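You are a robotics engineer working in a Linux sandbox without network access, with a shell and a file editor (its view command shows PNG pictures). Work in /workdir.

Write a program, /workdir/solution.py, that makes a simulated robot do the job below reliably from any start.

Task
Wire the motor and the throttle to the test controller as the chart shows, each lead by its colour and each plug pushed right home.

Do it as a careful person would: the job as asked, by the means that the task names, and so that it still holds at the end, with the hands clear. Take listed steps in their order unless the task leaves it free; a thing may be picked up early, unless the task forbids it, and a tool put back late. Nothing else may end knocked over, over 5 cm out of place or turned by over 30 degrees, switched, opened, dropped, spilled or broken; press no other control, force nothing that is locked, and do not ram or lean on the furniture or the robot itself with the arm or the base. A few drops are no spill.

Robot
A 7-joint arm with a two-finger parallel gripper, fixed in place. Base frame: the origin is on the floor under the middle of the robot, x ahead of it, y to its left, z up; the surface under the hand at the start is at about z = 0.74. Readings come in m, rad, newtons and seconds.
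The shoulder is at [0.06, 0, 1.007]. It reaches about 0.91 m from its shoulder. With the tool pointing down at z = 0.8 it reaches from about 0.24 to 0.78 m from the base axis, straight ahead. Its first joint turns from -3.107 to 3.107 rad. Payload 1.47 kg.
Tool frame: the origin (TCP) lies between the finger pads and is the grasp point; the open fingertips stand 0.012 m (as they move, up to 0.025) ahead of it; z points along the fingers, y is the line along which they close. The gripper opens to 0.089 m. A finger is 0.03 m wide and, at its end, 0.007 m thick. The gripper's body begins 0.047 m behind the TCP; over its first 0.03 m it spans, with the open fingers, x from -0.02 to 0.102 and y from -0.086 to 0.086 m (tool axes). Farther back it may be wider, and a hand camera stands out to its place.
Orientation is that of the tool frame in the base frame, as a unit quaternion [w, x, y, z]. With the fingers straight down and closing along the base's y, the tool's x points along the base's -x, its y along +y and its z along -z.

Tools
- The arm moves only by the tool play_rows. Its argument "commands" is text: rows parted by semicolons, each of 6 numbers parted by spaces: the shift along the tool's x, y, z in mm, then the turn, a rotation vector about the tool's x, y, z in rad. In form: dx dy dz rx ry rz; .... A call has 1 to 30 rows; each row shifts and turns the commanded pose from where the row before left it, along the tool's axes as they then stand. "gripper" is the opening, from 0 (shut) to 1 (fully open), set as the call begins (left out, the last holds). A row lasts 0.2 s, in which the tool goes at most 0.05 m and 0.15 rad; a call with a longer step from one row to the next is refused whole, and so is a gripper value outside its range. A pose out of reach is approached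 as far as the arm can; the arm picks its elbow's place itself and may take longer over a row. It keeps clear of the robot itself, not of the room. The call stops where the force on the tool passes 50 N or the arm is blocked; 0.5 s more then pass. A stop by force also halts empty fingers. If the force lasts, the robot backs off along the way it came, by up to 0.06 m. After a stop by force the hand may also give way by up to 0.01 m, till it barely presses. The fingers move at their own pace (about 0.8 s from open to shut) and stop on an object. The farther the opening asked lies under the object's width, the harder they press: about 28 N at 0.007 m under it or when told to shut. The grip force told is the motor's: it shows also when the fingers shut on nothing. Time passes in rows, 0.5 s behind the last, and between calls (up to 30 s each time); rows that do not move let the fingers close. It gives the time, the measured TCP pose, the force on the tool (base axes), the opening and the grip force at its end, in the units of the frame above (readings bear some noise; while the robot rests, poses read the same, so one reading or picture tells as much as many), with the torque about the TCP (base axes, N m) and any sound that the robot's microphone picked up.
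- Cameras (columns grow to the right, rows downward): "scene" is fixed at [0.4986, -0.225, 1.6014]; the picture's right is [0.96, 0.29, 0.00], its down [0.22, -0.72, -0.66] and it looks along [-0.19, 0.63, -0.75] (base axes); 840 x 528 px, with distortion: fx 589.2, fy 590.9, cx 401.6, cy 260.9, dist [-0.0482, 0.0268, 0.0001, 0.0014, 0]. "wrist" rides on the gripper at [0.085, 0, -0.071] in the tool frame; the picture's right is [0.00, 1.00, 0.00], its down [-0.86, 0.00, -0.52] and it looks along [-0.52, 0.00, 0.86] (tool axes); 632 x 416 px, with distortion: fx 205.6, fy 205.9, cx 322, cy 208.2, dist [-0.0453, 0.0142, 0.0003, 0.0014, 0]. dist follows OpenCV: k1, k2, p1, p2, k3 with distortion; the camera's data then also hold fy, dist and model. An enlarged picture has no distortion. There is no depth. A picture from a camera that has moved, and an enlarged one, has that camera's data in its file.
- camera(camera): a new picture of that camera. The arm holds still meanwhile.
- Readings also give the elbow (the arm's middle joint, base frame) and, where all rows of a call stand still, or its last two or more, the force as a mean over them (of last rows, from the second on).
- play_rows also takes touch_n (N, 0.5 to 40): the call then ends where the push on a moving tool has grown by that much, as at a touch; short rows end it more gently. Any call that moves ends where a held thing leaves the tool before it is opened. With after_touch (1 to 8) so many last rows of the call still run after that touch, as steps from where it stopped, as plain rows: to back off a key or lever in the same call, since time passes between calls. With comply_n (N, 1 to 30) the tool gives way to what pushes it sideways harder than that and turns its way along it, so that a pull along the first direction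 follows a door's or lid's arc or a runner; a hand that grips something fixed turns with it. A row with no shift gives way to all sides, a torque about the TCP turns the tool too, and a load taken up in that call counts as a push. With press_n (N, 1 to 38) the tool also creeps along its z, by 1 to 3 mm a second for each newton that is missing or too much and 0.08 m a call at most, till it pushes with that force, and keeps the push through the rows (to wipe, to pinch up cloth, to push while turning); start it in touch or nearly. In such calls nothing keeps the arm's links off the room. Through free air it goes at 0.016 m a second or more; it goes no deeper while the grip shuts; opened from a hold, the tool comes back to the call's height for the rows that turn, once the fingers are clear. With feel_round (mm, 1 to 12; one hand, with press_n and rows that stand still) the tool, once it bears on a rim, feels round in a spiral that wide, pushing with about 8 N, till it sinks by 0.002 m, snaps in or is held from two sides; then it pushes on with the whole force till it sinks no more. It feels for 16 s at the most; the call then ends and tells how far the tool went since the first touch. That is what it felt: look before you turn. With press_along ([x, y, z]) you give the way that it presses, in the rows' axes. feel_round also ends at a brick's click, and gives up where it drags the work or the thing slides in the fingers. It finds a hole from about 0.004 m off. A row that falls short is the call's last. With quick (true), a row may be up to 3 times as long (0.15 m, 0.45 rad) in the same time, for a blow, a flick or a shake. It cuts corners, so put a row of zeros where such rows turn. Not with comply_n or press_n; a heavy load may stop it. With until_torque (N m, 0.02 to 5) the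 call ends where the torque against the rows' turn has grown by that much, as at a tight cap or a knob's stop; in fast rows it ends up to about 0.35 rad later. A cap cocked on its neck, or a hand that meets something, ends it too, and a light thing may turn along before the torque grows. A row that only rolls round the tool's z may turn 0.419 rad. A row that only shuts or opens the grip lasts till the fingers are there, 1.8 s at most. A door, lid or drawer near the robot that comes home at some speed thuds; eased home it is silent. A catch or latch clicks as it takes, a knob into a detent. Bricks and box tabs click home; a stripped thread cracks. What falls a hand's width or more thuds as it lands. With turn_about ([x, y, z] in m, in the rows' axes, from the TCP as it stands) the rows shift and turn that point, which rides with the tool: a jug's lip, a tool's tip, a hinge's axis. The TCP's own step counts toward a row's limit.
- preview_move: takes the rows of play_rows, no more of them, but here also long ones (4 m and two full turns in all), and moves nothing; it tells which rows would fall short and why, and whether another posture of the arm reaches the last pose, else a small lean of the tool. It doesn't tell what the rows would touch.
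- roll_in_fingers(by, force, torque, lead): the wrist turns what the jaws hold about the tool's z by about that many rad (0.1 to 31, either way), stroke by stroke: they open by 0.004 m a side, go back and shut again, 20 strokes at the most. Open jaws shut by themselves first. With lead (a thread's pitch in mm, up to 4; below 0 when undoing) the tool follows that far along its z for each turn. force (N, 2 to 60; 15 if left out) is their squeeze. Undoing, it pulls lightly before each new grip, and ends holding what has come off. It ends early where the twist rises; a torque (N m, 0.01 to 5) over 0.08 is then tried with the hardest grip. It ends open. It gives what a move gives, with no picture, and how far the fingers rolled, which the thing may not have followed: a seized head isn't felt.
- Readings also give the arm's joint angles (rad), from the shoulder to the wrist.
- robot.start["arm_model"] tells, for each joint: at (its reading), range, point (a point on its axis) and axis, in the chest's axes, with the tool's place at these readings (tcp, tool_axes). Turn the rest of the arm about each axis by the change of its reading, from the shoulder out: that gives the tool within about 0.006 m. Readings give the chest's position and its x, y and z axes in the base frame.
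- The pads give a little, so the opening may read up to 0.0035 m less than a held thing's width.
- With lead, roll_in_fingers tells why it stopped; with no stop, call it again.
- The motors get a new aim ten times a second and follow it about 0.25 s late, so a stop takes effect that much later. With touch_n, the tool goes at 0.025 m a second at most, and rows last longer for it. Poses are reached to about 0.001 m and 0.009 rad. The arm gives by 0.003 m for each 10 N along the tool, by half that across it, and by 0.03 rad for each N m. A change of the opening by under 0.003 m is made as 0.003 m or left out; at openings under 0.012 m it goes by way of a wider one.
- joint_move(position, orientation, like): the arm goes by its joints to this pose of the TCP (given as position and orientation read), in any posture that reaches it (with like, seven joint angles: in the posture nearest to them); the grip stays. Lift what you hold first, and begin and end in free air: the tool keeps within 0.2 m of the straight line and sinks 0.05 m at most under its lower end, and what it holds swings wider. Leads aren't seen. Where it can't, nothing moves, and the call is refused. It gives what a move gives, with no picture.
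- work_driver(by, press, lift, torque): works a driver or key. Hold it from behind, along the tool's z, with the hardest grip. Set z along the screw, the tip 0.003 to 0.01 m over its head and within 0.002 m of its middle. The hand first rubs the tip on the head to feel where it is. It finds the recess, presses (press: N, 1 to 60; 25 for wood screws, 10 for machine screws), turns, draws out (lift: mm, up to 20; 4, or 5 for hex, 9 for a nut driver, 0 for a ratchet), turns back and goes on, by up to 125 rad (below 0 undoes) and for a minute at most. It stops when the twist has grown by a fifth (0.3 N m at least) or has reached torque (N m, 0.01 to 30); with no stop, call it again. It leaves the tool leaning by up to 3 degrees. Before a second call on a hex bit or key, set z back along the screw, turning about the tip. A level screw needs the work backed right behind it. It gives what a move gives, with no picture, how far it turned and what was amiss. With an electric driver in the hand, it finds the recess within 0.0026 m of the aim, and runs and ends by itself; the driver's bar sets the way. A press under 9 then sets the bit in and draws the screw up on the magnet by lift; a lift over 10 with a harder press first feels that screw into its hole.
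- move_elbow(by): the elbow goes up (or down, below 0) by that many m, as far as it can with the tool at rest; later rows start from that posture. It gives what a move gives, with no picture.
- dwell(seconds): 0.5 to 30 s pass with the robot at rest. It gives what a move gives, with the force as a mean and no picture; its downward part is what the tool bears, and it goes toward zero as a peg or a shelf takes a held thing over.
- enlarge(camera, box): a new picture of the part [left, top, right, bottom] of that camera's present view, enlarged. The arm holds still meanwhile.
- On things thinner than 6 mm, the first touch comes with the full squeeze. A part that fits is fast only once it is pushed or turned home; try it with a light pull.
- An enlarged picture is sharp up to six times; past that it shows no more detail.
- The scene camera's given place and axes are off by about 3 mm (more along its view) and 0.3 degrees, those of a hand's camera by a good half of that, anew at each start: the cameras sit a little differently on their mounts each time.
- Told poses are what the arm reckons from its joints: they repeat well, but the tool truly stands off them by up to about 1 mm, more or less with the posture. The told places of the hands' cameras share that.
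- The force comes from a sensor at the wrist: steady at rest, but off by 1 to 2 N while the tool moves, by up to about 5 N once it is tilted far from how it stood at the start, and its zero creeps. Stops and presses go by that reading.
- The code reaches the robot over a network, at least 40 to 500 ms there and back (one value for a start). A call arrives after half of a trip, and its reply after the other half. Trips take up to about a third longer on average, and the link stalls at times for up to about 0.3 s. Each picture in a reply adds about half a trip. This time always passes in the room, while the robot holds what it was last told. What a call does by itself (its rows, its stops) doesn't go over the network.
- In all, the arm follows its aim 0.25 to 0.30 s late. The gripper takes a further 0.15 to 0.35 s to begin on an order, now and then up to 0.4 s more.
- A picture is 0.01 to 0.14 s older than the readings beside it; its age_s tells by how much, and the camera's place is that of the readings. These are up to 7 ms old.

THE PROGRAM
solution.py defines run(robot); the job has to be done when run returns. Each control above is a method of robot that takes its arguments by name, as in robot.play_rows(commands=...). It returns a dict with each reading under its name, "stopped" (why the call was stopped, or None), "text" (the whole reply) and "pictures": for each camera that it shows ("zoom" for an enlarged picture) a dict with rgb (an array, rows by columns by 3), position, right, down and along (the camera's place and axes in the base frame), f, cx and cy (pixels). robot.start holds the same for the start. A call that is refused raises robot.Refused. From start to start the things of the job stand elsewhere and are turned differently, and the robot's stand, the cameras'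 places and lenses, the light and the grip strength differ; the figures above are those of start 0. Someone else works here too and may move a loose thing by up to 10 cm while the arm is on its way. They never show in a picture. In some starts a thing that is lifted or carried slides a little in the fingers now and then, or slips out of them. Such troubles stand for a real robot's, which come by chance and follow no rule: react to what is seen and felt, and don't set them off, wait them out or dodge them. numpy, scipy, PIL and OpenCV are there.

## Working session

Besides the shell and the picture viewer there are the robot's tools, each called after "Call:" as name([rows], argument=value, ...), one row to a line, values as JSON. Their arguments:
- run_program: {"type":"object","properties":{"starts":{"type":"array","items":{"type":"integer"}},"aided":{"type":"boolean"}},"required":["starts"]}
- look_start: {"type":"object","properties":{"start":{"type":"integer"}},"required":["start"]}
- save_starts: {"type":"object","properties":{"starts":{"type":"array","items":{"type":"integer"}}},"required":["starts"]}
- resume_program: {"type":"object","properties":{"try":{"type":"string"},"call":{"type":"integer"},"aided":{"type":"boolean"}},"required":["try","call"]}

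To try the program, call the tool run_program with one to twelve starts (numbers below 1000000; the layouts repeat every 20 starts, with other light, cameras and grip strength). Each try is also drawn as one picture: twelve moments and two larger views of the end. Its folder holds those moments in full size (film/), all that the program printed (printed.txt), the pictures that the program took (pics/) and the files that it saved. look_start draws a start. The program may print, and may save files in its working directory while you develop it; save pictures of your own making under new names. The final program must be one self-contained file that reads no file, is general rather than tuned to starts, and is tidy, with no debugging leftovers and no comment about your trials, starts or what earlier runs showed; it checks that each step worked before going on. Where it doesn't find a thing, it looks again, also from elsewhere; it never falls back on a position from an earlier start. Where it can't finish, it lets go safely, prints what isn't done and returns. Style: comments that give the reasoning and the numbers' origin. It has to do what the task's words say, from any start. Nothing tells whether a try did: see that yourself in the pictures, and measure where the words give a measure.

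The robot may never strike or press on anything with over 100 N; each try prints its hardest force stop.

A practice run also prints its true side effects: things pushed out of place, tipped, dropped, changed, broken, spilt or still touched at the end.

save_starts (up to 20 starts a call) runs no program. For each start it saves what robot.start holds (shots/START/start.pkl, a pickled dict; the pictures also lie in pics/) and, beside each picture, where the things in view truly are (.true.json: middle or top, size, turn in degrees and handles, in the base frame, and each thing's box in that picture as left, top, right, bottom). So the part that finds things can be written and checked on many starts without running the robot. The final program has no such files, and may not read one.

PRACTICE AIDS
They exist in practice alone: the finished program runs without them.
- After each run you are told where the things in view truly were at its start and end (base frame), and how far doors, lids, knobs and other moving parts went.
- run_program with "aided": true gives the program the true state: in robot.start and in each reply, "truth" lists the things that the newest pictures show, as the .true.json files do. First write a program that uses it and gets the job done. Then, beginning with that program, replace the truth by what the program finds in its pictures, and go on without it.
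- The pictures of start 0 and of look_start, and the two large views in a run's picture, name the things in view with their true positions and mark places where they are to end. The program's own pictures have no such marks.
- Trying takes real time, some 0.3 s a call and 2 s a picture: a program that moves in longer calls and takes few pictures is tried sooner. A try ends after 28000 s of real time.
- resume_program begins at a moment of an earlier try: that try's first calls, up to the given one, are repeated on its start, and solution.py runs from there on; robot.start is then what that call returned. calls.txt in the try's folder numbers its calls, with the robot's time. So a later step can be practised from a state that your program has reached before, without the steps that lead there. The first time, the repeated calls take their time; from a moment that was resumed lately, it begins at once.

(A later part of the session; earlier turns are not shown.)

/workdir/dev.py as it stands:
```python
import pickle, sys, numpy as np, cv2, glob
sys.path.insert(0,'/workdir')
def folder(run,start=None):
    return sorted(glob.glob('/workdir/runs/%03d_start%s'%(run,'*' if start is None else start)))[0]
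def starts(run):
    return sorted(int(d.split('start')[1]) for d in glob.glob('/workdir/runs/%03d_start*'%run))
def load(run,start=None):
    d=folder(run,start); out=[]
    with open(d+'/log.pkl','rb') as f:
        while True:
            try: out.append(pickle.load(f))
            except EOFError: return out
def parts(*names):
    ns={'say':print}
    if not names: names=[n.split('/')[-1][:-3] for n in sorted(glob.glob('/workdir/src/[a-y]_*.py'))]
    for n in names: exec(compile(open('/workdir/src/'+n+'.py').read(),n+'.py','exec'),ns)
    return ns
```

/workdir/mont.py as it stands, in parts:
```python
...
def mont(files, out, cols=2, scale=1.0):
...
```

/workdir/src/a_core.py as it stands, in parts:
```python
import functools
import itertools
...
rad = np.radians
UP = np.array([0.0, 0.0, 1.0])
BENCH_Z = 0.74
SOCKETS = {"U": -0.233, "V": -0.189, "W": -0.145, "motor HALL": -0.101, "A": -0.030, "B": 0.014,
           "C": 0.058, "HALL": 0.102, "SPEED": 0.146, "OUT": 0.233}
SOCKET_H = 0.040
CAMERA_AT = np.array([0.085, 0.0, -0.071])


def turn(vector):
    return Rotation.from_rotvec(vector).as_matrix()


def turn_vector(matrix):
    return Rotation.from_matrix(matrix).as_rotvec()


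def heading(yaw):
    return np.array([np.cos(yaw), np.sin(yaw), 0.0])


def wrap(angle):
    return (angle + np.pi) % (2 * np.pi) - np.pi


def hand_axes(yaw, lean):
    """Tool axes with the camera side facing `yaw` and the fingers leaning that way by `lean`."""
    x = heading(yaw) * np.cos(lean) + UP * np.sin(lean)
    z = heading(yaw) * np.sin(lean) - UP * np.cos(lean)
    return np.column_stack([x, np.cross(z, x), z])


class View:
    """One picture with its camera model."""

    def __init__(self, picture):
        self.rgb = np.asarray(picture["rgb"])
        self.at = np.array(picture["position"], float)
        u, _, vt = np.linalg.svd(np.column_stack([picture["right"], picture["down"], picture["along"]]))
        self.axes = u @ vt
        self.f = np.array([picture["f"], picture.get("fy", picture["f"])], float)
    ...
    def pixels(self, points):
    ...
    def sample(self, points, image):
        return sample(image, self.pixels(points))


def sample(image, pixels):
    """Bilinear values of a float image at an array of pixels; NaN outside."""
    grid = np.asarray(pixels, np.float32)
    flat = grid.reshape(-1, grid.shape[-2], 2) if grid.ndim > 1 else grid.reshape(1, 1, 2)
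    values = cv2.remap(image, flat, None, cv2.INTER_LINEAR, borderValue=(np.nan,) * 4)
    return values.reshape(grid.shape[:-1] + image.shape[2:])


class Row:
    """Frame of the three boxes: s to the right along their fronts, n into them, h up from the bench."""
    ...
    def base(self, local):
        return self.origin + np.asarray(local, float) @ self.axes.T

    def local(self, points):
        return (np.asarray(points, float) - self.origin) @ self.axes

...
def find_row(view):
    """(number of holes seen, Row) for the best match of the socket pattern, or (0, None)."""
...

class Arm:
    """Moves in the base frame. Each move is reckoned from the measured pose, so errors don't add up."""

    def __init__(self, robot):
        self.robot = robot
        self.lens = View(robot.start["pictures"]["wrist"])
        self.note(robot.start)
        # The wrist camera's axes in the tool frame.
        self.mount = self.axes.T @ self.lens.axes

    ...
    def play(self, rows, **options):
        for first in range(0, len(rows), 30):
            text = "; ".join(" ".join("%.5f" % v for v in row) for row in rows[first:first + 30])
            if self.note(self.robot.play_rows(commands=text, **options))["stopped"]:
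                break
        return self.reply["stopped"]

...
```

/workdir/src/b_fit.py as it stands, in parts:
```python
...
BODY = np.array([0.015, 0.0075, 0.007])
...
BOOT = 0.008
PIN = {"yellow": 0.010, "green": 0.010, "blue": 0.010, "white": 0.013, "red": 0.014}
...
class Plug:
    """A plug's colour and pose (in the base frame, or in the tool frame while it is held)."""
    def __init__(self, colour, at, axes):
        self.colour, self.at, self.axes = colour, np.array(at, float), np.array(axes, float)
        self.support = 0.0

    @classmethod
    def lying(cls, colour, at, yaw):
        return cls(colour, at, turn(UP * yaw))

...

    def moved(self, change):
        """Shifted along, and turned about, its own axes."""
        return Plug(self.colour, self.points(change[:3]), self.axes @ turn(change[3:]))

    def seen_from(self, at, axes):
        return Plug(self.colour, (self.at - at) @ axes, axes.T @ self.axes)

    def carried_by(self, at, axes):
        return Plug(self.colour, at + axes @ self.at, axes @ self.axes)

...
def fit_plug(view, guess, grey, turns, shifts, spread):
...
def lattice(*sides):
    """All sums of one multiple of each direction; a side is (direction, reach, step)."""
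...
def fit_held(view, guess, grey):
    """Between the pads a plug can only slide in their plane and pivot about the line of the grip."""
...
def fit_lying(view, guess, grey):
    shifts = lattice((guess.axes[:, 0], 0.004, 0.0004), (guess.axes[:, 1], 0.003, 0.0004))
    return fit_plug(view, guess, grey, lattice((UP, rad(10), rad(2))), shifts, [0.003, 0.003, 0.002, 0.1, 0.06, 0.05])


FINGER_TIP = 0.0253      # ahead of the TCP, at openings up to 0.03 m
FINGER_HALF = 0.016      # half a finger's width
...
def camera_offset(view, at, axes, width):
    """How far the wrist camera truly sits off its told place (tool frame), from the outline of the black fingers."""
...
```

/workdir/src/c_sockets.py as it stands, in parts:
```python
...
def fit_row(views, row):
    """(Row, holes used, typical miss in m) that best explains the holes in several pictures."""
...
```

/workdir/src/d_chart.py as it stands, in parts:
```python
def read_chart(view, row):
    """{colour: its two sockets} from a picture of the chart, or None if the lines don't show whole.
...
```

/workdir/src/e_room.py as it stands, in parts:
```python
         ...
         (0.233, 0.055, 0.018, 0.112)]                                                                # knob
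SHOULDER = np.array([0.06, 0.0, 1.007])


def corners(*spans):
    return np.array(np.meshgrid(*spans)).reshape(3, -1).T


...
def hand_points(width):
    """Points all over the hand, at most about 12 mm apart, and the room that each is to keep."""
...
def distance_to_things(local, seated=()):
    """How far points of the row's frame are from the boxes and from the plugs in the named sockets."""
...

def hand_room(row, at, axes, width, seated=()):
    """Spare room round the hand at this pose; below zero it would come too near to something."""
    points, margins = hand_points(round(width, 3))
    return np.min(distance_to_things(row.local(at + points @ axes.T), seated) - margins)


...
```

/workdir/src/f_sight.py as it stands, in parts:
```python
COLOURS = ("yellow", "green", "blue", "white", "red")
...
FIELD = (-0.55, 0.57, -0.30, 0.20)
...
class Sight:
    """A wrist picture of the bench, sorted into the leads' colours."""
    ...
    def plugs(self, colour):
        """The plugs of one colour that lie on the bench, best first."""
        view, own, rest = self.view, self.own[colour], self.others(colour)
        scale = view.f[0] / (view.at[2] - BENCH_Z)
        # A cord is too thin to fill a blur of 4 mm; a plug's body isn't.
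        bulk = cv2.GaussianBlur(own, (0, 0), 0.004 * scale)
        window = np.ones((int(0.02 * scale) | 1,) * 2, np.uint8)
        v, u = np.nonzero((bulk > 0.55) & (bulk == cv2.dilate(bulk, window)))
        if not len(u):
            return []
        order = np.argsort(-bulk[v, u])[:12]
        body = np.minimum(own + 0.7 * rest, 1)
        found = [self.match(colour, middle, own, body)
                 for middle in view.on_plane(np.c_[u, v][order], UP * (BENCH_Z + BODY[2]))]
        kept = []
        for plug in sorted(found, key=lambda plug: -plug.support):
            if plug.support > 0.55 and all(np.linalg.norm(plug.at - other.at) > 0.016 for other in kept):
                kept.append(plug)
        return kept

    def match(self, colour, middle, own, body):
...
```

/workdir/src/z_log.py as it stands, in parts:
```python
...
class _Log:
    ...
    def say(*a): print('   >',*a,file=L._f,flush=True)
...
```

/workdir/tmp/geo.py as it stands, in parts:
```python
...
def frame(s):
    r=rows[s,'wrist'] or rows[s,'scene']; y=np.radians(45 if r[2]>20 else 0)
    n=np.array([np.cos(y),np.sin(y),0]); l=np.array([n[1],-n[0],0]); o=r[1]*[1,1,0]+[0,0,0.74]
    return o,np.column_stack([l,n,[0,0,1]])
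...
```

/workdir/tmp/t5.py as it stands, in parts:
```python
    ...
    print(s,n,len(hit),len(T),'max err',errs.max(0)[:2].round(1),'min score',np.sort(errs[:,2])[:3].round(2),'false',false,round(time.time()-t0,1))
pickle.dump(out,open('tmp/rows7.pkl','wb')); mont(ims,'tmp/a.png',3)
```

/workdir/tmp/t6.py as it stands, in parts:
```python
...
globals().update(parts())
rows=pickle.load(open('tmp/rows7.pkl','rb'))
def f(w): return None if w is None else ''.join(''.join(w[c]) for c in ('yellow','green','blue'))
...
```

```bash
cd /workdir && python3 - <<'E'
s=open('src/a_core.py').read()
s=s[:s.index("class Arm:")]+'''class Pose:
    """A pose of the hand: the TCP, the way that its camera side faces, and how far the fingers lean that way."""

    def __init__(self, at, yaw, lean):
        self.at, self.lean = np.array(at, float), lean
        # The last joint stands mid-range when the camera faces away from the shoulder, so yaw is unwrapped from there.
        outward = np.arctan2(self.at[1] - SHOULDER[1], self.at[0] - SHOULDER[0])
        self.twist = wrap(yaw - outward)
        self.yaw = outward + self.twist
        x = heading(yaw) * np.cos(lean) + UP * np.sin(lean)
        z = heading(yaw) * np.sin(lean) - UP * np.cos(lean)
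        self.axes = np.column_stack([x, np.cross(z, x), z])

    @classmethod
    def of(cls, at, axes):
        ahead = np.cross(UP, axes[:, 1])
        return cls(at, np.arctan2(ahead[1], ahead[0]), np.arctan2(axes[2, 0], axes[:, 0] @ ahead))

    def shifted(self, by):
        return Pose(self.at + by, self.yaw, self.lean)

    def raised_to(self, height):
        return self.shifted(UP * max(0.0, BENCH_Z + height - self.at[2]))

    def toward(self, goal, step=0.035):
        """The poses on the way, one for each row."""
        spin = np.hypot(goal.yaw - self.yaw, goal.lean - self.lean)
        count = int(np.ceil(max(1e-6, np.linalg.norm(goal.at - self.at) / step, spin / 0.13)))
        return [Pose(self.at + t * (goal.at - self.at), self.yaw + t * (goal.yaw - self.yaw),
                     self.lean + t * (goal.lean - self.lean)) for t in np.arange(1, count + 1) / count]


class Arm:
    """Moves in the base frame. Each move is reckoned from the measured pose, so errors don't add up."""

    def __init__(self, robot):
        self.robot, self.sounds = robot, ""
        self.note(robot.start)
        self.lens = View(robot.start["pictures"]["wrist"])
        # The wrist camera's axes and told place in the tool frame, and how far it truly sits off that place.
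        self.mount = self.axes.T @ self.lens.axes
        self.eye = (self.lens.at - self.at) @ self.axes
        self.eye_error = np.zeros(3)

    def note(self, reply):
        self.at = np.array(reply["position"], float)
        w, x, y, z = reply["orientation"]
        self.axes = Rotation.from_quat([x, y, z, w]).as_matrix()
        self.pose = Pose.of(self.at, self.axes)
        self.force = np.array(reply["wrist_force"], float)
        self.width = reply["grip_width"]
        self.joints = np.array(reply["joint angles"], float)
        self.sounds += str(reply.get("heard", ""))
        return reply.get("stopped")

    def play(self, rows, **options):
        """Plays the rows; returns why they were stopped, or None."""
        for first in range(0, len(rows), 30):
            text = "; ".join(" ".join("%.5f" % v for v in row) for row in rows[first:first + 30])
            stopped = self.note(self.robot.play_rows(commands=text, **options))
            if stopped:
                return stopped
        return None

    def go(self, *goals, step=0.035, **options):
        """Straight from pose to pose, with a still row at each corner so that it isn't cut."""
        rows, last, at, axes = [], self.pose, self.at, self.axes
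        for goal in goals:
            if goal is not goals[-1] and len(last.toward(goal, 0.001)) == 1 and abs(goal.yaw - last.yaw) < 0.01:
                continue
            for pose in last.toward(goal, step):
                rows.append(np.r_[(pose.at - at) @ axes * 1000, turn_vector(axes.T @ pose.axes)])
                at, axes = pose.at, pose.axes
            rows.append(np.zeros(6))
            last = goal
        return self.play(rows, **options)

    def settle(self, goal):
        """A move ends up to 1 mm off; going again from the measured pose takes that out."""
        for _ in range(3):
            if np.linalg.norm(self.at - goal.at) < 0.0003 or self.go(goal):
                break

    def shift(self, by, **options):
        return self.go(self.pose.shifted(by), **options)

    def rest(self, count=1, **options):
        return self.play([np.zeros(6)] * count, **options)

    def grip(self, width):
        self.rest(gripper=width / OPEN)

    def camera_pose(self, at, yaw, lean):
        """The pose that brings the wrist camera to a point."""
        return Pose(at - Pose(at, yaw, lean).axes @ self.eye, yaw, lean)

    def look(self, point=None, zoom=1.0):
        """A wrist picture, enlarged round a point of the room."""
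        if point is None:
            view = View(self.robot.camera(camera="wrist")["pictures"]["wrist"])
        else:
            self.lens.at, self.lens.axes = self.at + self.axes @ (self.eye + self.eye_error), self.axes @ self.mount
            half = self.lens.size / zoom / 2
            middle = np.clip(self.lens.pixels(point), half, self.lens.size - half)
            box = [int(round(v)) for v in np.r_[middle - half, middle + half]]
            view = View(self.robot.enlarge(camera="wrist", box=box)["pictures"]["zoom"])
        view.at = view.at + self.axes @ self.eye_error
        return view

    def scene(self):
        return View(self.robot.camera(camera="scene")["pictures"]["scene"])
'''
a=s.index("def hand_axes"); b=s.index("class View:")
s=s[:a]+s[b:]
s=s.replace("CAMERA_AT = np.array([0.085, 0.0, -0.071])\n","SHOULDER = np.array([0.06, 0.0, 1.007])\nOPEN = 0.089\n")
open('src/a_core.py','w').write(s)

s=open('src/e_room.py').read()
s=s.replace("SHOULDER = np.array([0.06, 0.0, 1.007])\n","")
a=s.index("def hand_room")
s=s[:a]+'''def hand_room(row, pose, width, seated=()):
    """Spare room round the hand at this pose; below zero it would come too near to something."""
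    points, margins = hand_points(round(width, 3))
    return np.min(distance_to_things(row.local(pose.at + points @ pose.axes.T), seated) - margins)


def in_reach(pose):
    """The wrist joint lies 0.247 m behind the TCP and 0.076 m aside; stretched out, it is 0.649 m from the shoulder."""
    flange = pose.at - 0.247 * pose.axes[:, 2] - SHOULDER
    along = flange @ pose.axes[:, 2]
    stretch = np.hypot(along, np.linalg.norm(flange - along * pose.axes[:, 2]) - 0.076)
    # The last joint turns 3.05 rad either way, and the joints before it use up to 0.6 of that.
    return 0.17 < stretch < 0.630 and abs(pose.twist) < 2.45
'''
open('src/e_room.py','w').write(s)

s=open('src/f_sight.py').read()
s=s.replace('''            if plug.support > 0.55 and all(np.linalg.norm(plug.at - other.at) > 0.016 for other in kept):
                kept.append(plug)
        return kept
''','''            if plug.support > 0.55 and not any(plug.overlaps(other) for other in kept):
                plug.under = self.cover(plug)
                kept.append(plug)
        return kept

    def cover(self, plug):
        """The colour of a cord that lies across the plug's top, or None."""
        top = plug.points(corners(np.linspace(-0.013, 0.013, 14), np.linspace(-0.004, 0.004, 5), (BODY[2],)))
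        shares = {name: self.read(share, top).mean() for name, share in self.own.items() if name != plug.colour}
        return max(shares, key=shares.get) if max(shares.values()) > 0.07 else None
''')
s+='''

class Survey:
    """What several sights show together: the loose plugs, and a map of each colour on the bench."""

    CELL = 0.0015

    def __init__(self, row):
        self.row = row
        s, n = np.meshgrid(np.arange(*FIELD[:2], self.CELL), np.arange(*FIELD[2:], self.CELL))
        self.cells = row.base(np.stack([s, n, np.full(s.shape, 0.003)], -1))
        self.steepness = np.zeros(s.shape)
        self.maps = {colour: np.zeros(s.shape, np.float32) for colour in COLOURS}
        self.plugs = {colour: [] for colour in COLOURS}
        self.gaps = {}

    def add(self, sight, colours):
        # Each cell is taken from the sight that looks down on it most steeply, where height shifts things least.
        rays = sight.view.at - self.cells
        steepness = rays[..., 2] / np.linalg.norm(rays, axis=-1) * (sight.read(sight.shown, self.cells) > 0.99)
        better = steepness > self.steepness
        self.steepness[better] = steepness[better]
        for colour in COLOURS:
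            self.maps[colour][better] = sight.read(sight.own[colour], self.cells)[better]
        for colour in colours:
            plugs, self.plugs[colour] = self.plugs[colour] + sight.plugs(colour), []
            for plug in sorted(plugs, key=lambda plug: -plug.support):
                if not any(plug.overlaps(other) for other in self.plugs[colour]):
                    self.plugs[colour].append(plug)
        self.gaps = {}

    def read(self, image, points):
        return np.nan_to_num(sample(image, (self.row.local(points)[..., :2] - FIELD[::2]) / self.CELL))

    def others(self, colour):
        return np.max([share for name, share in self.maps.items() if name != colour], 0)

    def gap(self, colour, points):
        """The least distance from these points to a lead of another colour."""
        if colour not in self.gaps:
            self.gaps[colour] = (ndimage.distance_transform_edt(self.others(colour) < 0.4) * self.CELL).astype(np.float32)
        return self.read(self.gaps[colour], points).min()

    def cord(self, plug, step=0.006):
        """Points along a plug's cord from its boot on, for up to 0.22 m; the search carries on under other cords."""
        own = cv2.GaussianBlur(self.maps[plug.colour], (0, 0), 1.0)
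        worth = np.minimum(own + 0.3 * self.others(plug.colour), 1)
        paths = plug.points([[-BODY[0] - BOOT, y, -0.004] for y in (-0.003, 0, 0.003)])[:, None]
        yaws, scores, bends = np.full(3, plug.yaw + np.pi), np.zeros(3), rad([-24, -12, -4, 4, 12, 24])
        for _ in range(37):
            yaws = (yaws[:, None] + bends).ravel()
            paths = np.repeat(paths, len(bends), 0)
            ahead = paths[:, -1] + step * np.c_[np.cos(yaws), np.sin(yaws), np.zeros(len(yaws))]
            scores = (scores[:, None] - bends ** 2).ravel() + self.read(worth, ahead)
            keep = np.argsort(-scores)[:150]
            paths, yaws, scores = np.concatenate([paths, ahead[:, None]], 1)[keep], yaws[keep], scores[keep]
        on_cord = np.r_[True, self.read(own, paths[0, 1:]) > 0.2]
        lost = np.nonzero(np.convolve(~on_cord, np.ones(4), "valid") == 4)[0]
        return paths[0, :lost[0]] if len(lost) else paths[0]
'''
open('src/f_sight.py','w').write(s)

s=open('src/b_fit.py').read()
s=s.replace("        self.support = 0.0\n","        self.support, self.filled, self.under = 0.0, 0.0, None\n")
s=s.replace('''    def moved(self, change):''','''    def overlaps(self, other):
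        """Two finds that share their body or their boot can't be two plugs."""
        ends = [[0, 0, 0], [-BODY[0] - BOOT / 2, 0, 0]]
        return (np.linalg.norm(self.points(ends) - other.points(ends), axis=1) < [0.014, 0.007]).any()

    def moved(self, change):''')
s=s.replace('''FINGER_TIP = 0.0253''','''def fit_seated(view, guess, grey):
    shifts = lattice((guess.axes[:, 0], 0.008, 0.0003), (guess.axes[:, 1], 0.0024, 0.0003)) - guess.axes[:, 0] * 0.005
    return fit_plug(view, guess, grey, [np.zeros(3)], shifts, [0.003, 0.002, 0.0003, 0.05, 0.01, 0.01])


FINGER_TIP = 0.0253''')
open('src/b_fit.py','w').write(s)
E
cat > src/g_job.py <<'E'


GRIP_OPENING = 0.027     # 6 mm to spare on each side of a plug
CORD_OPENING = 0.020
CORD_LENGTH = 0.36
CARRY_H = 0.062          # a carried plug and the fingertips then pass 7 mm over the seated plugs
SNAG_N = 5               # the least force that pulls a plug out of its socket


class Trouble(Exception):
    """A step didn't work; the hand lets go and the bench is looked over again."""


def grasp_pose(plug, yaw, lean):
    """The pads' front corner 3 mm behind the end of the body, their lowest corner 0.8 mm over the bench."""
    front = FINGER_HALF * np.cos(lean) + FINGER_TIP * np.sin(lean)
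    drop = FINGER_TIP * np.cos(lean) + FINGER_HALF * abs(np.sin(lean))
    at = plug.at + heading(yaw) * (BODY[0] - 0.003 - front)
    return Pose([at[0], at[1], BENCH_Z + drop + 0.0008], yaw, lean)


def holding(held, at, yaw):
    """The hand's pose that brings a held plug level, to this place and pointing this way."""
    axes = turn(UP * yaw) @ held.axes.T
    pose = Pose.of(at, axes)
    return pose.shifted(-pose.axes @ held.at)


class Bench:
    """The hand at the bench: finding the boxes, looking, and moving clear of things."""

    def __init__(self, robot):
        self.arm = Arm(robot)
        self.row = None
        self.seated = {}

    def room(self, pose, width=GRIP_OPENING):
        return hand_room(self.row, pose, width, self.seated)

    def fits(self, pose, width=GRIP_OPENING):
        return in_reach(pose) and self.room(pose, width) > 0

    def travel(self, goal, width):
        """With the hand empty: up as far as the way needs, across, and down. Nothing on the bench overhangs it."""
        arm = self.arm
        for height in np.arange(0.09, 0.34, 0.03):
            start, end = arm.pose.raised_to(height), goal.raised_to(height)
            if min(self.room(pose, max(width, arm.width)) for pose in [start] + start.toward(end, 0.02)) > 0.012:
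                break
        if start.at[2] > arm.at[2] + 0.002 and abs(width - arm.width) > 0.005:
            arm.go(start)
        for _ in range(2):
            stopped = arm.go(start, end, goal, gripper=width / OPEN)
            if np.linalg.norm(arm.at - goal.at) < 0.006:
                return
            start = arm.pose.raised_to(height)
        raise Trouble("the hand didn't get where it was sent (%s)" % stopped)

    def station(self, s, n, h, lean, width=OPEN):
        """Brings the wrist camera to a place in the row's frame, or as near as the arm reaches."""
        pose = self.arm.camera_pose(self.row.base([s, n, h]), self.row.yaw, rad(lean))
        for _ in range(20):
            if not in_reach(pose):
                pose = pose.shifted((SHOULDER - pose.at) * [0.015, 0.015, 0])
        self.travel(pose, width)
        self.arm.rest()

    def find_boxes(self):
        """A first, rough place of the row, from the start's pictures or from others with the hand swung aside."""
        arm = self.arm
        views = [View(picture) for picture in arm.robot.start["pictures"].values()]
        for swing in (0.4, -0.8, -0.4, None):
            score, self.row = max((find_row(view) for view in views), key=lambda found: found[0])
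            if score > 4.5:
                break
            if swing is None:
                raise Trouble("the sockets are nowhere in sight")
            arm.shift(SHOULDER + turn(UP * swing) @ (arm.at - SHOULDER) - arm.at)
            views = [arm.look(), arm.scene()]
        # The hand works with its camera toward the boxes: the camera then sees the pins, and the last joint has room.
        roll = np.arctan2(arm.at[1], arm.at[0] - SHOULDER[0]) - self.row.yaw - arm.joints[6]
        count = int(abs(roll) / 0.4) + 1
        arm.play([np.r_[0, 0, 0, 0, 0, roll / count]] * count)

    def calibrate(self):
        """The camera's told place can be 7 mm off, so measure it against the fingers, over the grey bench."""
        arm = self.arm
        for s in (0.0, 0.15, -0.15, 0.3):
            self.station(s, -0.12, 0.36, 15, width=0.03)
            arm.grip(0.03)
            view = arm.look(arm.at + arm.axes @ [0.005, 0, 0.02], 6)
            offset, miss = camera_offset(view, arm.at, arm.axes, arm.width)
            say("camera", (offset * 1000).round(2), np.percentile(miss, [50, 75]))
            if np.sort(miss)[len(miss) * 3 // 4] < 0.0002:
                arm.eye_error = offset
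                return
        raise Trouble("the fingers don't show clearly in the wrist camera")

    def measure_sockets(self):
        """An overview, then five close pictures along the row, all with the hand turned alike."""
        for s, n in ((0.0, -0.12), (0.05, -0.16), (-0.05, -0.14)):
            self.station(s, n, 0.36 if s == 0 else 0.30, 15)
            score, row = find_row(self.arm.look())
            if score < 4.5 or np.linalg.norm(row.origin - self.row.origin) > 0.04:
                continue
            self.row, views = row, []
            for s in (-0.2, -0.1, 0.0, 0.1, 0.2):
                self.station(s, -0.10, 0.21, 20)
                views.append(self.arm.look(row.base([s, 0, SOCKET_H]), 2.2))
            for _ in range(2):
                row, holes, miss = fit_row(views, row)
            say("row", score, row.origin, np.degrees(row.yaw), holes, miss)
            if holes >= 8 and miss < 0.0004:
                self.row = row
                return
        raise Trouble("the sockets can't be measured")

    def read_wiring(self):
        """The chart, from the scene camera; if the arm hides it, from another picture with the arm elsewhere."""
        wiring = read_chart(View(self.arm.robot.start["pictures"]["scene"]), self.row)
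        for s in (0.0, 0.3, -0.3, 0.15, -0.15):
            if wiring:
                return wiring
            self.station(s, -0.18, 0.25, 10)
            wiring = read_chart(self.arm.scene(), self.row)
        if wiring:
            return wiring
        raise Trouble("the chart can't be read")

    def sight(self, point, zoom):
        return Sight(self.arm.look(point, zoom), self.row, self.arm, self.seated)

    def survey(self, wanted):
        """Looks the bench over from three places, and from more while any of the wanted plugs doesn't show well."""
        survey, side = Survey(self.row), 1 if self.row.local(self.arm.at)[0] > 0 else -1
        stations = [(0.30 * side, -0.07, 0.38), (0.0, -0.12, 0.38), (-0.30 * side, -0.07, 0.38),
                    (-0.17 * side, -0.12, 0.28), (0.17 * side, -0.12, 0.28), (0.42 * side, 0.04, 0.38),
                    (0.0, -0.22, 0.34), (-0.42 * side, 0.04, 0.38)]
        for k, (s, n, h) in enumerate(stations):
            found = {colour: sum(plug.support > 0.7 for plug in survey.plugs[colour]) for colour in wanted}
            if k >= 3 and all(found[colour] >= count for colour, count in wanted.items()):
                break
            self.station(s, n, h, 18)
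            survey.add(self.sight(self.row.base([s, n - 0.03, 0]), 1.7), wanted)
        return survey
E
cat > src/h_work.py <<'E'


class Job(Bench):
    """Plugs the leads in, one after the other."""

    def __init__(self, robot):
        super().__init__(robot)
        self.wiring = {}
        self.held = None
        self.grey = None
        self.seen = None
        self.awkward = []
        self.failures = collections.Counter()

    # ---- What to do next ----

    def free_sockets(self, colour):
        return [name for name in self.wiring[colour] if name not in self.seated]

    def home(self, held, socket, gap=0.0):
        return holding(held, self.row.socket(socket) - self.row.normal * (BODY[0] + gap), self.row.yaw)

    def direct_grasp(self, plug, socket):
        """A grasp with which the plug can go straight into its socket, or None.

        The less the hand leans, the more of the pads bears on the plug; but it has to lean to keep its camera off
        the motor's wheel, and leaning reaches farther. 2.5 degrees are kept in hand for a plug that lies tilted.
        """
        for lean in rad([15, 20, 25, 29]):
            grasp, less = grasp_pose(plug, plug.yaw, lean), grasp_pose(plug, plug.yaw, lean - rad(2.5))
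            level = Plug.lying(plug.colour, [*plug.at[:2], BENCH_Z + BODY[2]], plug.yaw)
            if self.fits(grasp) and all(self.fits(self.home(level.seen_from(pose.at, pose.axes), socket))
                                        for pose in (grasp, less)):
                return grasp
        return None

    def any_grasp(self, plug):
        """A grasp that only serves to lay the plug down elsewhere, or None."""
        poses = [grasp_pose(plug, plug.yaw + flip, rad(lean)) for lean in (8, 0, 18, 28) for flip in (0, np.pi)]
        return next((pose for pose in poses if self.fits(pose)), None)

    def is_awkward(self, plug):
        return any(colour == plug.colour and np.linalg.norm(at - plug.at) < 0.012 for colour, at in self.awkward)

    def loop(self, colour):
        """Roughly where a lead will lie once it is plugged in: both plugs, and half an ellipse of cord."""
        left, right = (SOCKETS[name] for name in self.wiring[colour])
        half, angle = (right - left) / 2, np.linspace(0, np.pi, 40)
        depth = 0.17 - 0.45 * half
        arc = np.c_[left + half - half * np.cos(angle), -0.04 - depth * np.sin(angle) ** 0.8]
        return np.vstack([arc, [[s, n] for s in (left, right) for n in (-0.005, -0.02)]])

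    def next_lead(self, plugs):
        """A lead that is half done; else the first of the order in which the fewest plugs end up under a cord."""
        for colour in plugs:
            if len(self.free_sockets(colour)) == 1 and self.failures[colour] < 6:
                return colour

        def harm(first, later):
            loop = self.loop(first)
            buried = sum(np.exp(-(np.linalg.norm(loop - self.row.local(plug.at)[:2], axis=1).min() / 0.03) ** 2)
                         for plug in plugs[later])
            return buried + 3 * sum(plug.under == later for plug in plugs[first]) + 0.3 * self.failures[first]

        table = {pair: harm(*pair) for pair in itertools.permutations(plugs, 2)}
        return min(itertools.permutations(plugs),
                   key=lambda order: sum(table[pair] for pair in itertools.combinations(order, 2)))[0]

    def next_plug(self, colour, plugs):
        """(plug, socket, the lead's other plug if it is loose).

        The left plug goes left, and first goes one that needn't pass the other: so the cord gets no twist or loop.
        """
        sockets = self.free_sockets(colour)
        if len(sockets) == 1:
            return plugs[0], sockets[0], None
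        plugs = sorted(plugs, key=lambda plug: self.row.local(plug.at)[0])
        if len(plugs) == 1:
            s = self.row.local(plugs[0].at)[0]
            return plugs[0], min(sockets, key=lambda name: abs(SOCKETS[name] - s)), None

        def cost(k):
            plug, other, socket = plugs[k], plugs[1 - k], sockets[k]
            lead_over = (SOCKETS[socket] - self.row.local(other.at)[0]) * (1 if k else -1)
            hard = plug.under or self.is_awkward(plug) or not self.direct_grasp(plug, socket)
            return 3 * (lead_over < 0) + (lead_over < 0.04) + 1.5 * bool(hard) + abs(lead_over)

        k = min((0, 1), key=cost)
        return plugs[k], sockets[k], plugs[1 - k]

    def anchor(self, colour, other):
        """Where the cord's far end is: at the seated plug's boot, or at the other loose plug."""
        for name in self.wiring[colour]:
            if name in self.seated:
                return self.row.socket(name) - self.row.normal * (2 * BODY[0] + BOOT)
        return None if other is None else other.points([-BODY[0] - BOOT, 0, 0])

    # ---- Taking and carrying a plug ----

    def look_closely(self, grasp, point):
        """A sight from straight above a point, with the hand drawn back from its grasp so as not to hide it."""
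        pose = grasp.shifted(UP * 0.055 - heading(grasp.yaw) * 0.035)
        while self.room(pose) < 0.004:
            pose = pose.shifted(UP * 0.01)
        self.travel(pose, GRIP_OPENING)
        self.arm.rest()
        sight = self.sight(point, 3)
        self.grey = sight.grey
        return sight

    def measure_lying(self, plug, grasp):
        """The plug as it lies now (somebody may have moved it), and whether a cord lies where the fingers go."""
        sight = self.look_closely(grasp, plug.at)
        near = [found for found in sight.plugs(plug.colour) if np.linalg.norm(found.at - plug.at) < 0.02]
        if not near:
            raise Trouble("the %s plug isn't where it was seen" % plug.colour)
        fit = fit_lying(sight.view, near[0], sight.grey)
        say("lying", plug.colour, self.row.local(fit.at).round(4), np.degrees(turn_vector(turn(-UP * self.row.yaw) @ fit.axes)).round(1), round(near[0].support, 2), round(fit.support, 2), round(fit.filled, 2))
        plug = fit if fit.support > 0.55 else near[0]
        plug.under = sight.cover(plug)
        beside = plug.points(corners(np.arange(-0.028, 0.017, 0.002), np.arange(-0.021, 0.022, 0.002), (-0.005,)))
        return plug, (sight.read(sight.others(plug.colour), beside) > 0.5).sum() > 4

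    def descend(self, pose, width):
        """Down to a pose, feeling the last 18 mm; returns how far above it the fingers were stopped."""
        arm = self.arm
        self.travel(pose.shifted(UP * 0.018), width)
        arm.settle(pose.shifted(UP * 0.018))
        if arm.go(pose, step=0.003, touch_n=2.5):
            arm.shift(UP * 0.001)
        return arm.at[2] - pose.at[2]

    def take(self, plug, grasp, crowded):
        """Grips and lifts a plug. Beside a cord the fingertips stay 4.5 mm up, so that they close above it."""
        arm = self.arm
        self.awkward.append((plug.colour, plug.at))
        if self.descend(grasp.shifted(UP * 0.0037 * crowded), GRIP_OPENING) + 0.0037 * crowded > 0.0065:
            raise Trouble("something lies beside the %s plug" % plug.colour)
        arm.grip(0)
        if arm.width > 0.016 and arm.at[2] < grasp.at[2] + 0.003:
            arm.grip(GRIP_OPENING)
            arm.go(grasp.shifted(UP * 0.0045))
            arm.grip(0)
        say("width", arm.width, "crowded", crowded, "height", round(arm.at[2] - grasp.at[2], 4))
        if not 0.011 < arm.width < 0.016:
            raise Trouble("the fingers didn't close on the %s plug alone" % plug.colour)
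        self.held = Plug.lying(plug.colour, plug.at, plug.yaw).seen_from(arm.at, arm.axes)
        # The pads have centred the plug and squared it to themselves.
        facing = 0 if np.cos(plug.yaw - grasp.yaw) > 0 else np.pi
        self.held = Plug(plug.colour, self.held.at * [1, 0, 1], arm.axes.T @ turn(UP * (arm.pose.yaw + facing)))
        self.carry(arm.pose.shifted(UP * (CARRY_H - BODY[2])))
        self.measure_held()
        self.awkward.pop()

    def carry(self, *poses):
        """Moves the held plug, and stops before a snagged cord could pull another plug out."""
        arm = self.arm
        stopped = arm.go(*poses, step=0.01, touch_n=SNAG_N)
        if arm.width < 0.011:
            colour, self.held = self.held.colour, None
            raise Trouble("the %s plug slipped out of the fingers" % colour)
        if np.linalg.norm(arm.at - poses[-1].at) > 0.005:
            raise Trouble("the %s lead couldn't be carried on (%s)" % (self.held.colour, stopped))

    def measure_held(self):
        """Finds how the plug sits between the pads."""
        arm = self.arm
        guess = self.held.carried_by(arm.at, arm.axes)
        view = arm.look(guess.points([0.004, 0, 0]), 5)
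        fit = fit_held(view, guess, self.grey)
        change = fit.seen_from(guess.at, guess.axes)
        say("held", (change.at * 1000).round(1), np.degrees(turn_vector(change.axes)).round(1), round(fit.support, 2), round(fit.filled, 2))
        if fit.support < 0.45 or fit.filled < 0.5:
            raise Trouble("the %s plug doesn't show clearly in the fingers" % guess.colour)
        self.held = fit.seen_from(arm.at, arm.axes)

    def way_to(self, goal, lanes):
        """Level corners of a way for the held plug: out to a lane along the row, turning there, and in again."""
        start, outline = self.arm.pose, self.held.points(corners((-0.023, 0.029), (-0.008, 0.008), (-0.007,)))

        def in_lane(pose, n):
            here = self.row.local(pose.at + pose.axes @ self.held.at)[1]
            return pose.shifted(self.row.normal * min(0.0, n - here))

        def clear(pose):
            plug_room = distance_to_things(self.row.local(pose.at + outline @ pose.axes.T), self.seated).min()
            return min(self.room(pose, 0.015), plug_room - 0.002) if in_reach(pose) else -1.0

        ways = [[in_lane(start, n), in_lane(goal, n), goal] for n in lanes]
        rooms = []
        for way in ways:
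            rooms.append(min(clear(pose) for a, b in zip([start] + way, way) for pose in a.toward(b, 0.01)))
            if rooms[-1] > min(0.004, clear(start) - 0.0005, clear(goal) - 0.0005):
                return way
        if max(rooms) < -0.002:
            raise Trouble("there is no free way for the %s plug" % self.held.colour)
        return ways[int(np.argmax(rooms))]

    def let_go(self):
        """Lowers a held plug until it touches, opens the fingers a little and rises clear of the leads."""
        arm = self.arm
        if self.held is not None and arm.width > 0.011:
            now = self.held.carried_by(arm.at, arm.axes)
            s, n, _ = self.row.local(now.at)
            back = max(0.0, n + 0.10) if abs(s) < 0.33 and now.at[2] > BENCH_Z + 0.02 else 0.0
            low = arm.pose.shifted(UP * (BENCH_Z + BODY[2] + 0.002 - now.at[2]) - self.row.normal * back)
            while self.room(low) < 0 and low.at[2] < arm.at[2]:
                low = low.shifted(UP * 0.004)
            if back > 0.002:
                arm.shift(-self.row.normal * back, step=0.01, touch_n=SNAG_N)
            arm.shift(UP * (low.at[2] - arm.at[2]), step=0.005, touch_n=3)
        self.held = None
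        if arm.width < CORD_OPENING:
            arm.grip(GRIP_OPENING)
        if arm.at[2] < BENCH_Z + 0.088:
            arm.go(arm.pose.raised_to(0.09), step=0.02)

    # ---- Plugging in ----

    def depth(self):
        """How far the held plug's face is from the panel, if it hasn't slid in the fingers."""
        return -self.row.local(self.held.carried_by(self.arm.at, self.arm.axes).points([BODY[0], 0, 0]))[1]

    def press(self, force, **options):
        along = [float(v) for v in self.row.normal @ self.arm.axes]
        self.arm.rest(2 if options else 8, press_n=force, press_along=along, **options)
        say("pressed", force, "gap", round(self.depth() * 1000, 1) if self.held else None, self.arm.sounds, (self.arm.force @ self.row.axes).round(1))

    def relax(self):
        """Backs off until the hand no longer pushes: the arm gives about 0.15 mm for each newton."""
        for _ in range(4):
            push = -self.arm.force @ self.row.normal
            if push > 5:
                self.arm.play([np.r_[-self.row.normal @ self.arm.axes * 0.15 * (push - 2), 0, 0, 0]])

    def insert(self, socket, dragging):
        """Carries the held plug to its socket and pushes it in; returns whether it was heard to snap."""
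        arm, row, pin = self.arm, self.row, PIN[self.held.colour]
        above = UP * (CARRY_H - SOCKET_H)
        if not self.fits(self.home(self.held, socket)):
            raise Trouble("the %s plug sits too far askew in the fingers" % self.held.colour)
        lanes = (-0.15, -0.18, -0.12, -0.21) if dragging else (-0.06, -0.09, -0.12, -0.15, -0.18, -0.21)
        self.carry(*self.way_to(self.home(self.held, socket, 0.032).shifted(above), lanes))
        for aside in ([0, 0, 0], [0, 0, 0.002], [0, 0, -0.002]):
            self.measure_held()
            if not self.fits(self.home(self.held, socket)):
                raise Trouble("the %s plug has slid in the fingers" % self.held.colour)
            before = self.home(self.held, socket, pin + 0.003).shifted(aside)
            self.carry(before.shifted(-row.normal * 0.004), before)
            arm.settle(before)
            arm.sounds = ""
            arm.go(before.shifted(row.normal * (pin + 0.001)), step=0.001, touch_n=4)
            say("touch gap", round(self.depth() * 1000, 1), arm.sounds)
            self.press(26, feel_round=4)
            if "snap" not in arm.sounds and self.depth() < pin - 0.002:
                self.press(38)
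            inside = "snap" in arm.sounds or self.depth() < pin - 0.004
            self.relax()
            if inside:
                return "snap" in arm.sounds
            arm.shift(row.normal * (self.depth() - 0.032), step=0.005)
            self.carry(self.home(self.held, socket, 0.032).shifted(above))
        raise Trouble("the %s plug doesn't go into %s" % (self.held.colour, socket))

    def gap_at(self, socket, colour):
        """How far a plug stands out of a socket, seen from straight above it; None if there is none."""
        guess = Plug.lying(colour, self.row.socket(socket) - self.row.normal * BODY[0], self.row.yaw)
        self.station(SOCKETS[socket], -0.035, 0.19, 20, width=GRIP_OPENING)
        fit = fit_seated(self.arm.look(guess.at, 5), guess, self.grey)
        say("seated", socket, (fit.seen_from(guess.at, guess.axes).at * 1000).round(1), round(fit.support, 2), round(fit.filled, 2))
        return -fit.seen_from(guess.at, guess.axes).at[0] if fit.support > 0.45 and fit.filled > 0.5 else None

    def push_home(self, socket, colour, gap):
        """Pushes on the back of a plug's body with the fingers round its boot, where nothing can slide."""
        arm, row = self.arm, self.row
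        lean = rad(25)
        front = FINGER_HALF * np.cos(lean) + FINGER_TIP * np.sin(lean)
        drop = FINGER_TIP * np.cos(lean) - FINGER_HALF * np.sin(lean)
        at = row.socket(socket) - row.normal * (gap + 2 * BODY[0] + 0.003 + front) + UP * (drop - 0.001)
        self.descend(Pose(at, row.yaw, lean), CORD_OPENING)
        arm.grip(0.009)
        arm.sounds = ""
        arm.shift(row.normal * 0.005, step=0.001, touch_n=4)
        self.press(38)
        self.relax()
        snapped = "snap" in arm.sounds
        arm.grip(CORD_OPENING)
        arm.shift(-row.normal * 0.002)
        self.let_go()
        return snapped

    def confirm(self, socket, colour, snapped):
        """Looks at a plug in its socket, and pushes it again unless it has snapped in and sits flush."""
        self.seated[socket] = colour
        for pushes in range(3):
            gap = self.gap_at(socket, colour)
            if gap is None:
                break
            if gap < 0.0015 and (snapped or pushes):
                return
            if pushes < 2:
                snapped = self.push_home(socket, colour, max(gap, 0.0))
        if gap is None:
            del self.seated[socket]
        raise Trouble("the %s plug isn't home in %s" % (colour, socket))

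    # ---- Clearing an awkward plug ----

    def merit(self, plug, socket, other):
        """How well a plug would lie: None unless it could be plugged in from there, else more for more room."""
        s, n, _ = self.row.local(plug.at)
        if n < -0.21 or abs(s) > 0.46:
            return None
        # Stiff cord doesn't land quite as reckoned, so the grasp has to work 12 mm nearer to the boxes as well.
        nearer = self.row.normal * 0.012 - self.row.axes[:, 0] * 0.012 * np.sign(s)
        if not all(self.direct_grasp(Plug(plug.colour, plug.at + by, plug.axes), socket) for by in (nearer, 0 * nearer)):
            return None
        gap = self.seen.gap(plug.colour, plug.points([[x, 0, 0] for x in (-0.022, -0.011, 0, 0.011)]))
        crossed = other is not None and (s > self.row.local(other.at)[0]) == (socket == self.wiring[plug.colour][0])
        near_other = other is not None and np.linalg.norm(other.at - plug.at) < 0.045
        return min(gap, 0.03) / 0.015 - 0.3 * abs(wrap(plug.yaw - self.row.yaw)) - 1.5 * crossed - 2 * near_other

    def lay_down(self, socket, other):
        """Lays the held plug on the best free place nearby, pointing toward the boxes as far as may be."""
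        arm, colour = self.arm, self.held.colour
        now, anchor, options = self.held.carried_by(arm.at, arm.axes), self.anchor(colour, other), []
        for step in lattice((self.row.axes[:, 0], 0.12, 0.03), (self.row.normal, 0.15, 0.03)):
            for yaw in self.row.yaw + rad([0, -35, 35, -70, 70]):
                plug = Plug.lying(colour, [*(now.at + step)[:2], BENCH_Z + BODY[2]], yaw)
                taut = anchor is not None and np.linalg.norm(plug.points([-0.06, 0, 0]) - anchor) > CORD_LENGTH - 0.10
                pose = holding(self.held, plug.at + UP * 0.001, yaw)
                if not taut and self.row.local(plug.at)[1] < -0.06 and self.fits(pose):
                    merit = self.merit(plug, socket, other)
                    if merit is not None:
                        options.append((merit - 5 * np.linalg.norm(step), pose))
        if options:
            pose = max(options, key=lambda option: option[0])[1]
            self.carry(*self.way_to(pose.shifted(UP * (CARRY_H - BODY[2])), (0.2, -0.09, -0.12, -0.15, -0.18)))
            arm.go(pose, step=0.005, touch_n=3)
        self.let_go()

    def plan_drag(self, plug, socket, other):
        """(point of the cord, grasp, shift) for the pull that should leave the plug lying best, or None."""
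        cord, options = self.seen.cord(plug), []
        fixed = self.anchor(plug.colour, None)
        chain = np.vstack([plug.points([BODY[0], 0, 0]), cord])[:, :2]
        for k in range(5, len(cord) - 2, 3):
            along = cord[k - 2] - cord[k + 2]
            yaw, point = np.arctan2(along[1], along[0]), np.r_[cord[k][:2], BENCH_Z + 0.002]
            grasps = [cord_grasp(point, yaw + flip, rad(lean)) for lean in (0, 14, 28) for flip in (0, np.pi)]
            grasp = next((pose for pose in grasps if self.fits(pose, CORD_OPENING)), None)
            crowding = self.seen.gap(plug.colour, cord[k - 2:k + 3])
            if grasp is None or crowding < 0.009 or any(np.linalg.norm(at - point) < 0.012 for _, at in self.awkward):
                continue
            for angle, length in itertools.product(rad([0, -25, 25, -50, 50, -75, 75]), (0.04, 0.07, 0.10, 0.14, 0.18)):
                shift = -heading(yaw + angle) * length
                s, n, _ = self.row.local(point + shift)
                slack = np.inf if fixed is None else CORD_LENGTH - 0.006 * k - np.linalg.norm(point + shift - fixed)
                way = grasp.toward(grasp.shifted(shift), 0.03)
                if n < -0.27 or abs(s) > 0.5 or slack < 0.05 or not all(self.fits(p, CORD_OPENING) for p in way):
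                    continue
                front, boot = trail(chain[:k + 2], shift[:2])[:2]
                ahead = np.arctan2(*(front - boot)[::-1])
                after = Plug.lying(plug.colour, np.r_[front, BENCH_Z + BODY[2]] - heading(ahead) * BODY[0], ahead)
                merit = self.merit(after, socket, other)
                if merit is None:
                    # No single pull may do; then any that brings the plug toward the free bench is a step on.
                    goal = self.row.base([np.clip(SOCKETS[socket], -0.25, 0.25), -0.13, 0])
                    merit = -3 + 15 * (np.linalg.norm(plug.at - goal) - np.linalg.norm(after.at - goal))
                score = merit + min(crowding, 0.022) / 0.015 - 3 * length - 0.02 * k - 0.3 * abs(angle)
                options.append((score, point, grasp, shift))
        return max(options, key=lambda option: option[0])[1:] if options else None

    def drag(self, colour, point, grasp, shift):
        """Pinches the cord and draws it over the bench, and the plug behind it."""
        arm = self.arm
        self.awkward.append((None, point))
        sight = self.look_closely(grasp, point)
        side, offsets = grasp.axes[:, 1], np.arange(-0.012, 0.0121, 0.0005)
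        strip = point + offsets[:, None, None] * side + np.linspace(-0.008, 0.008, 9)[:, None] * heading(grasp.yaw)
        profile = ndimage.gaussian_filter1d(sight.read(sight.own[colour], strip).mean(1), 2)
        say("drag", colour, self.row.local(point).round(3), (shift @ self.row.axes).round(3), round(profile.max(), 2), offsets[profile.argmax()])
        if profile.max() < 0.4:
            raise Trouble("the %s cord isn't where it was seen" % colour)
        grasp = grasp.shifted(side * offsets[profile.argmax()])
        self.descend(grasp.shifted(-UP * 0.002), CORD_OPENING)
        arm.grip(0)
        say("cord width", arm.width, round(arm.at[2] - grasp.at[2], 4))
        if not 0.001 < arm.width < 0.0065:
            raise Trouble("the fingers didn't close on the %s cord alone" % colour)
        start = arm.pose.shifted(UP * 0.016)
        arm.go(start, start.shifted(shift), step=0.01, touch_n=SNAG_N)
        arm.shift(-UP * 0.010, step=0.005, touch_n=3)
        self.let_go()

    # ---- The whole job ----

    def work_on(self, colour, plugs):
        """One step for a lead: plug one end in or, if that can't be done as it lies, shift it."""
        plug, socket, other = self.next_plug(colour, plugs)
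        say("next", colour, socket, self.row.local(plug.at).round(3), round(np.degrees(wrap(plug.yaw - self.row.yaw))), plug.under, self.is_awkward(plug))
        grasp = self.direct_grasp(plug, socket) or self.any_grasp(plug)
        if grasp and not self.is_awkward(plug):
            plug, crowded = self.measure_lying(plug, grasp)
            direct = self.direct_grasp(plug, socket)
            grasp = direct or self.any_grasp(plug)
            if grasp and not plug.under:
                self.take(plug, grasp, crowded)
                if not direct or not self.fits(self.home(self.held, socket)):
                    return self.lay_down(socket, other)
                dragging = other is not None and np.linalg.norm(other.at - self.row.socket(socket)) > 0.3
                snapped = self.insert(socket, dragging)
                self.held = None
                self.let_go()
                return self.confirm(socket, colour, snapped)
        pull = self.plan_drag(plug, socket, other)
        if pull is None:
            self.awkward.clear()
            raise Trouble("neither the %s plug nor its cord can be taken" % colour)
        return self.drag(colour, *pull)

    def check_all(self):
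        """Looks at each socket once more, since a later cord may have tugged at an earlier plug."""
        for socket, colour in sorted(self.seated.items(), key=lambda item: SOCKETS[item[0]]):
            self.confirm(socket, colour, True)

    def wire(self):
        """Returns whether all ten plugs were seen to be home."""
        self.find_boxes()
        self.calibrate()
        self.measure_sockets()
        self.wiring = self.read_wiring()
        # Ten plugs take ten steps; the rest is for clearing awkward plugs and for second tries.
        for _ in range(40):
            wanted = {colour: len(self.free_sockets(colour)) for colour in self.wiring if self.free_sockets(colour)}
            colour = None
            try:
                if not wanted:
                    self.check_all()
                    return True
                self.seen = self.survey(wanted)
                plugs = {name: self.seen.plugs[name][:count] for name, count in wanted.items() if self.seen.plugs[name]}
                say("survey", {c: [(self.row.local(p.at)[:2].round(2).tolist(), round(p.support, 2)) for p in v] for c, v in plugs.items()})
                if not plugs:
                    raise Trouble("no loose plug is in sight")
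                colour = self.next_lead(plugs)
                self.work_on(colour, plugs[colour])
            except (Trouble, self.arm.robot.Refused) as trouble:
                print("Trying again: %s." % trouble)
                say("TROUBLE", trouble)
                self.failures[colour] += 1
                self.let_go()
        return False


def cord_grasp(point, yaw, lean):
    """The pads' lowest edge on the bench at a point of a cord."""
    pose = Pose(point, yaw, lean)
    lowest = pose.axes @ [-FINGER_HALF if lean else 0.0, 0, FINGER_TIP]
    return pose.shifted(-lowest + UP * (BENCH_Z - point[2]))


def trail(chain, shift):
    """A chain of points after its last one is drawn along a shift, each following the one before it."""
    chain, links = chain.copy(), np.linalg.norm(np.diff(chain, axis=0), axis=1)
    for _ in range(12):
        chain[-1] += shift / 12
        for k in reversed(range(len(links))):
            away = chain[k] - chain[k + 1]
            chain[k] = chain[k + 1] + away * links[k] / (np.hypot(*away) + 1e-9)
    return chain


def run(robot):
    job = Job(robot)
    try:
        done = job.wire()
    except (Trouble, robot.Refused) as trouble:
        print("Giving up: %s." % trouble)
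        done = False
    if job.row is not None:
        job.let_go()
        job.arm.go(job.arm.pose.raised_to(0.28))
    if done:
        print("All ten plugs are home.")
    else:
        print("Not done. Sockets not seen to be wired: %s." % ", ".join(name for name in SOCKETS if name not in job.seated))
E
sed -i 's/^import functools$/import collections\nimport functools/' src/a_core.py
cat > build.sh <<'E'
#!/bin/sh
cat src/[a-y]_*.py src/z_log.py > solution.py && python3 -m py_compile solution.py && python3 -m pyflakes solution.py 2>/dev/null | grep -v "'say'"
E
chmod +x build.sh; ./build.sh; wc solution.py
cat > tmp/t7.py <<'E'
from dev import *
from mont import mont
import time,copy
globals().update(parts())
rows=pickle.load(open('tmp/rows7.pkl','rb')); ims=[]
for s in starts(7):
    L=load(7,s)
    class R: start=L[0][2]
    job=Job(R); arm=job.arm; views=[]; job.row=row=Row(*rows[s][:2]); job.wiring=read_chart(View(R.start['pictures']['scene']),row)
    for n,kw,o in L[1:]:
        if n=='play_rows': arm.note(o)
        else:
            v=View(list(o['pictures'].values())[0]); v.at=v.at+arm.axes@rows[s][2]; views.append((v,copy.copy(arm)))
    t=time.time(); job.seen=S=Survey(row)
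    for k in (7,9,11): S.add(Sight(views[k][0],row,views[k][1],{}),COLOURS)
    plugs={c:S.plugs[c][:2] for c in COLOURS}; t1=time.time()
    im=np.zeros(S.steepness.shape+(3,),np.float32)+60*(S.steepness>0)[...,None]
    for c,bgr in dict(yellow=(0,220,255),green=(0,200,0),blue=(255,80,0),white=(255,255,255),red=(0,0,255)).items(): im=np.maximum(im,S.maps[c][...,None]*bgr)
    im=np.ascontiguousarray(im.astype(np.uint8)); px=lambda p: tuple(int(v) for v in (row.local(p)[:2]-FIELD[::2])/S.CELL)
    order=[]; P=dict(plugs)
    while P: c=job.next_lead(P); order.append(c); del P[c]
    out=[]
    for c in order:
        p,sock,o=job.next_plug(c,plugs[c]); g=job.direct_grasp(p,sock)
        out.append('%s>%s:%s%s'%(c,sock,'%.0f'%np.degrees(g.lean) if g else ('any' if job.any_grasp(p) else 'none'),'/'+p.under if p.under else ''))
        if not g:
            t2=time.time(); d=job.plan_drag(p,sock,o); out[-1]+='(%.1fs)'%(time.time()-t2)
            if d: cv2.arrowedLine(im,px(d[0]),px(d[0]+d[2]),(255,0,255),2)
        for q in plugs[c]:
            for a in S.cord(q): cv2.circle(im,px(a),1,(128,128,128),-1)
    print(s,out,round(t1-t,1)); im=np.ascontiguousarray(im[::-1]); cv2.putText(im,str(s),(5,20),0,.7,(255,255,255),2); ims.append(im)
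mont(ims,'tmp/a.png',3,0.85)
E
python3 tmp/t7.py
```

```text
 1520  9373 77672 solution.py
0 ['yellow>A:15', 'blue>W:25', 'white>HALL:15', 'red>SPEED:15', 'green>C:20'] 1.1
1 ['yellow>U:20', 'blue>W:25', 'white>motor HALL:20', 'red>SPEED:20', 'green>C:15'] 1.0
2 ['yellow>U:20', 'blue>W:25', 'white>HALL:15', 'red>SPEED:15', 'green>C:none(1.2s)'] 1.0
3 ['yellow>U:20', 'blue>B:15', 'white>motor HALL:20', 'red>SPEED:15', 'green>C:25'] 0.9
4 ['yellow>U:25', 'white>HALL:15', 'blue>W:25', 'red>SPEED:15', 'green>C:15'] 1.0
6 ['yellow>A:15', 'blue>W:25', 'white>motor HALL:20', 'red>SPEED:15', 'green>C:20'] 1.1
7 ['yellow>A:15', 'blue>W:25', 'green>C:15', 'white>motor HALL:20', 'red>SPEED:15'] 1.3
8 ['yellow>U:20', 'green>V:25', 'blue>W:25', 'white>motor HALL:20', 'red>SPEED:15'] 1.3
11 ['blue>B:15', 'yellow>U:20', 'white>motor HALL:20', 'red>SPEED:any(1.2s)', 'green>C:none(1.0s)'] 1.1
13 ['yellow>A:15', 'blue>W:25', 'white>motor HALL:20', 'red>SPEED:25', 'green>C:none(1.2s)'] 1.1
17 ['blue>B:15', 'yellow>U:20', 'white>motor HALL:20', 'red>SPEED:15', 'green>C:15'] 1.3
19 ['yellow>A:15', 'blue>B:15', 'white>motor HALL:20', 'red>SPEED:none(0.1s)', 'green>C:none(1.4s)'] 1.2
```

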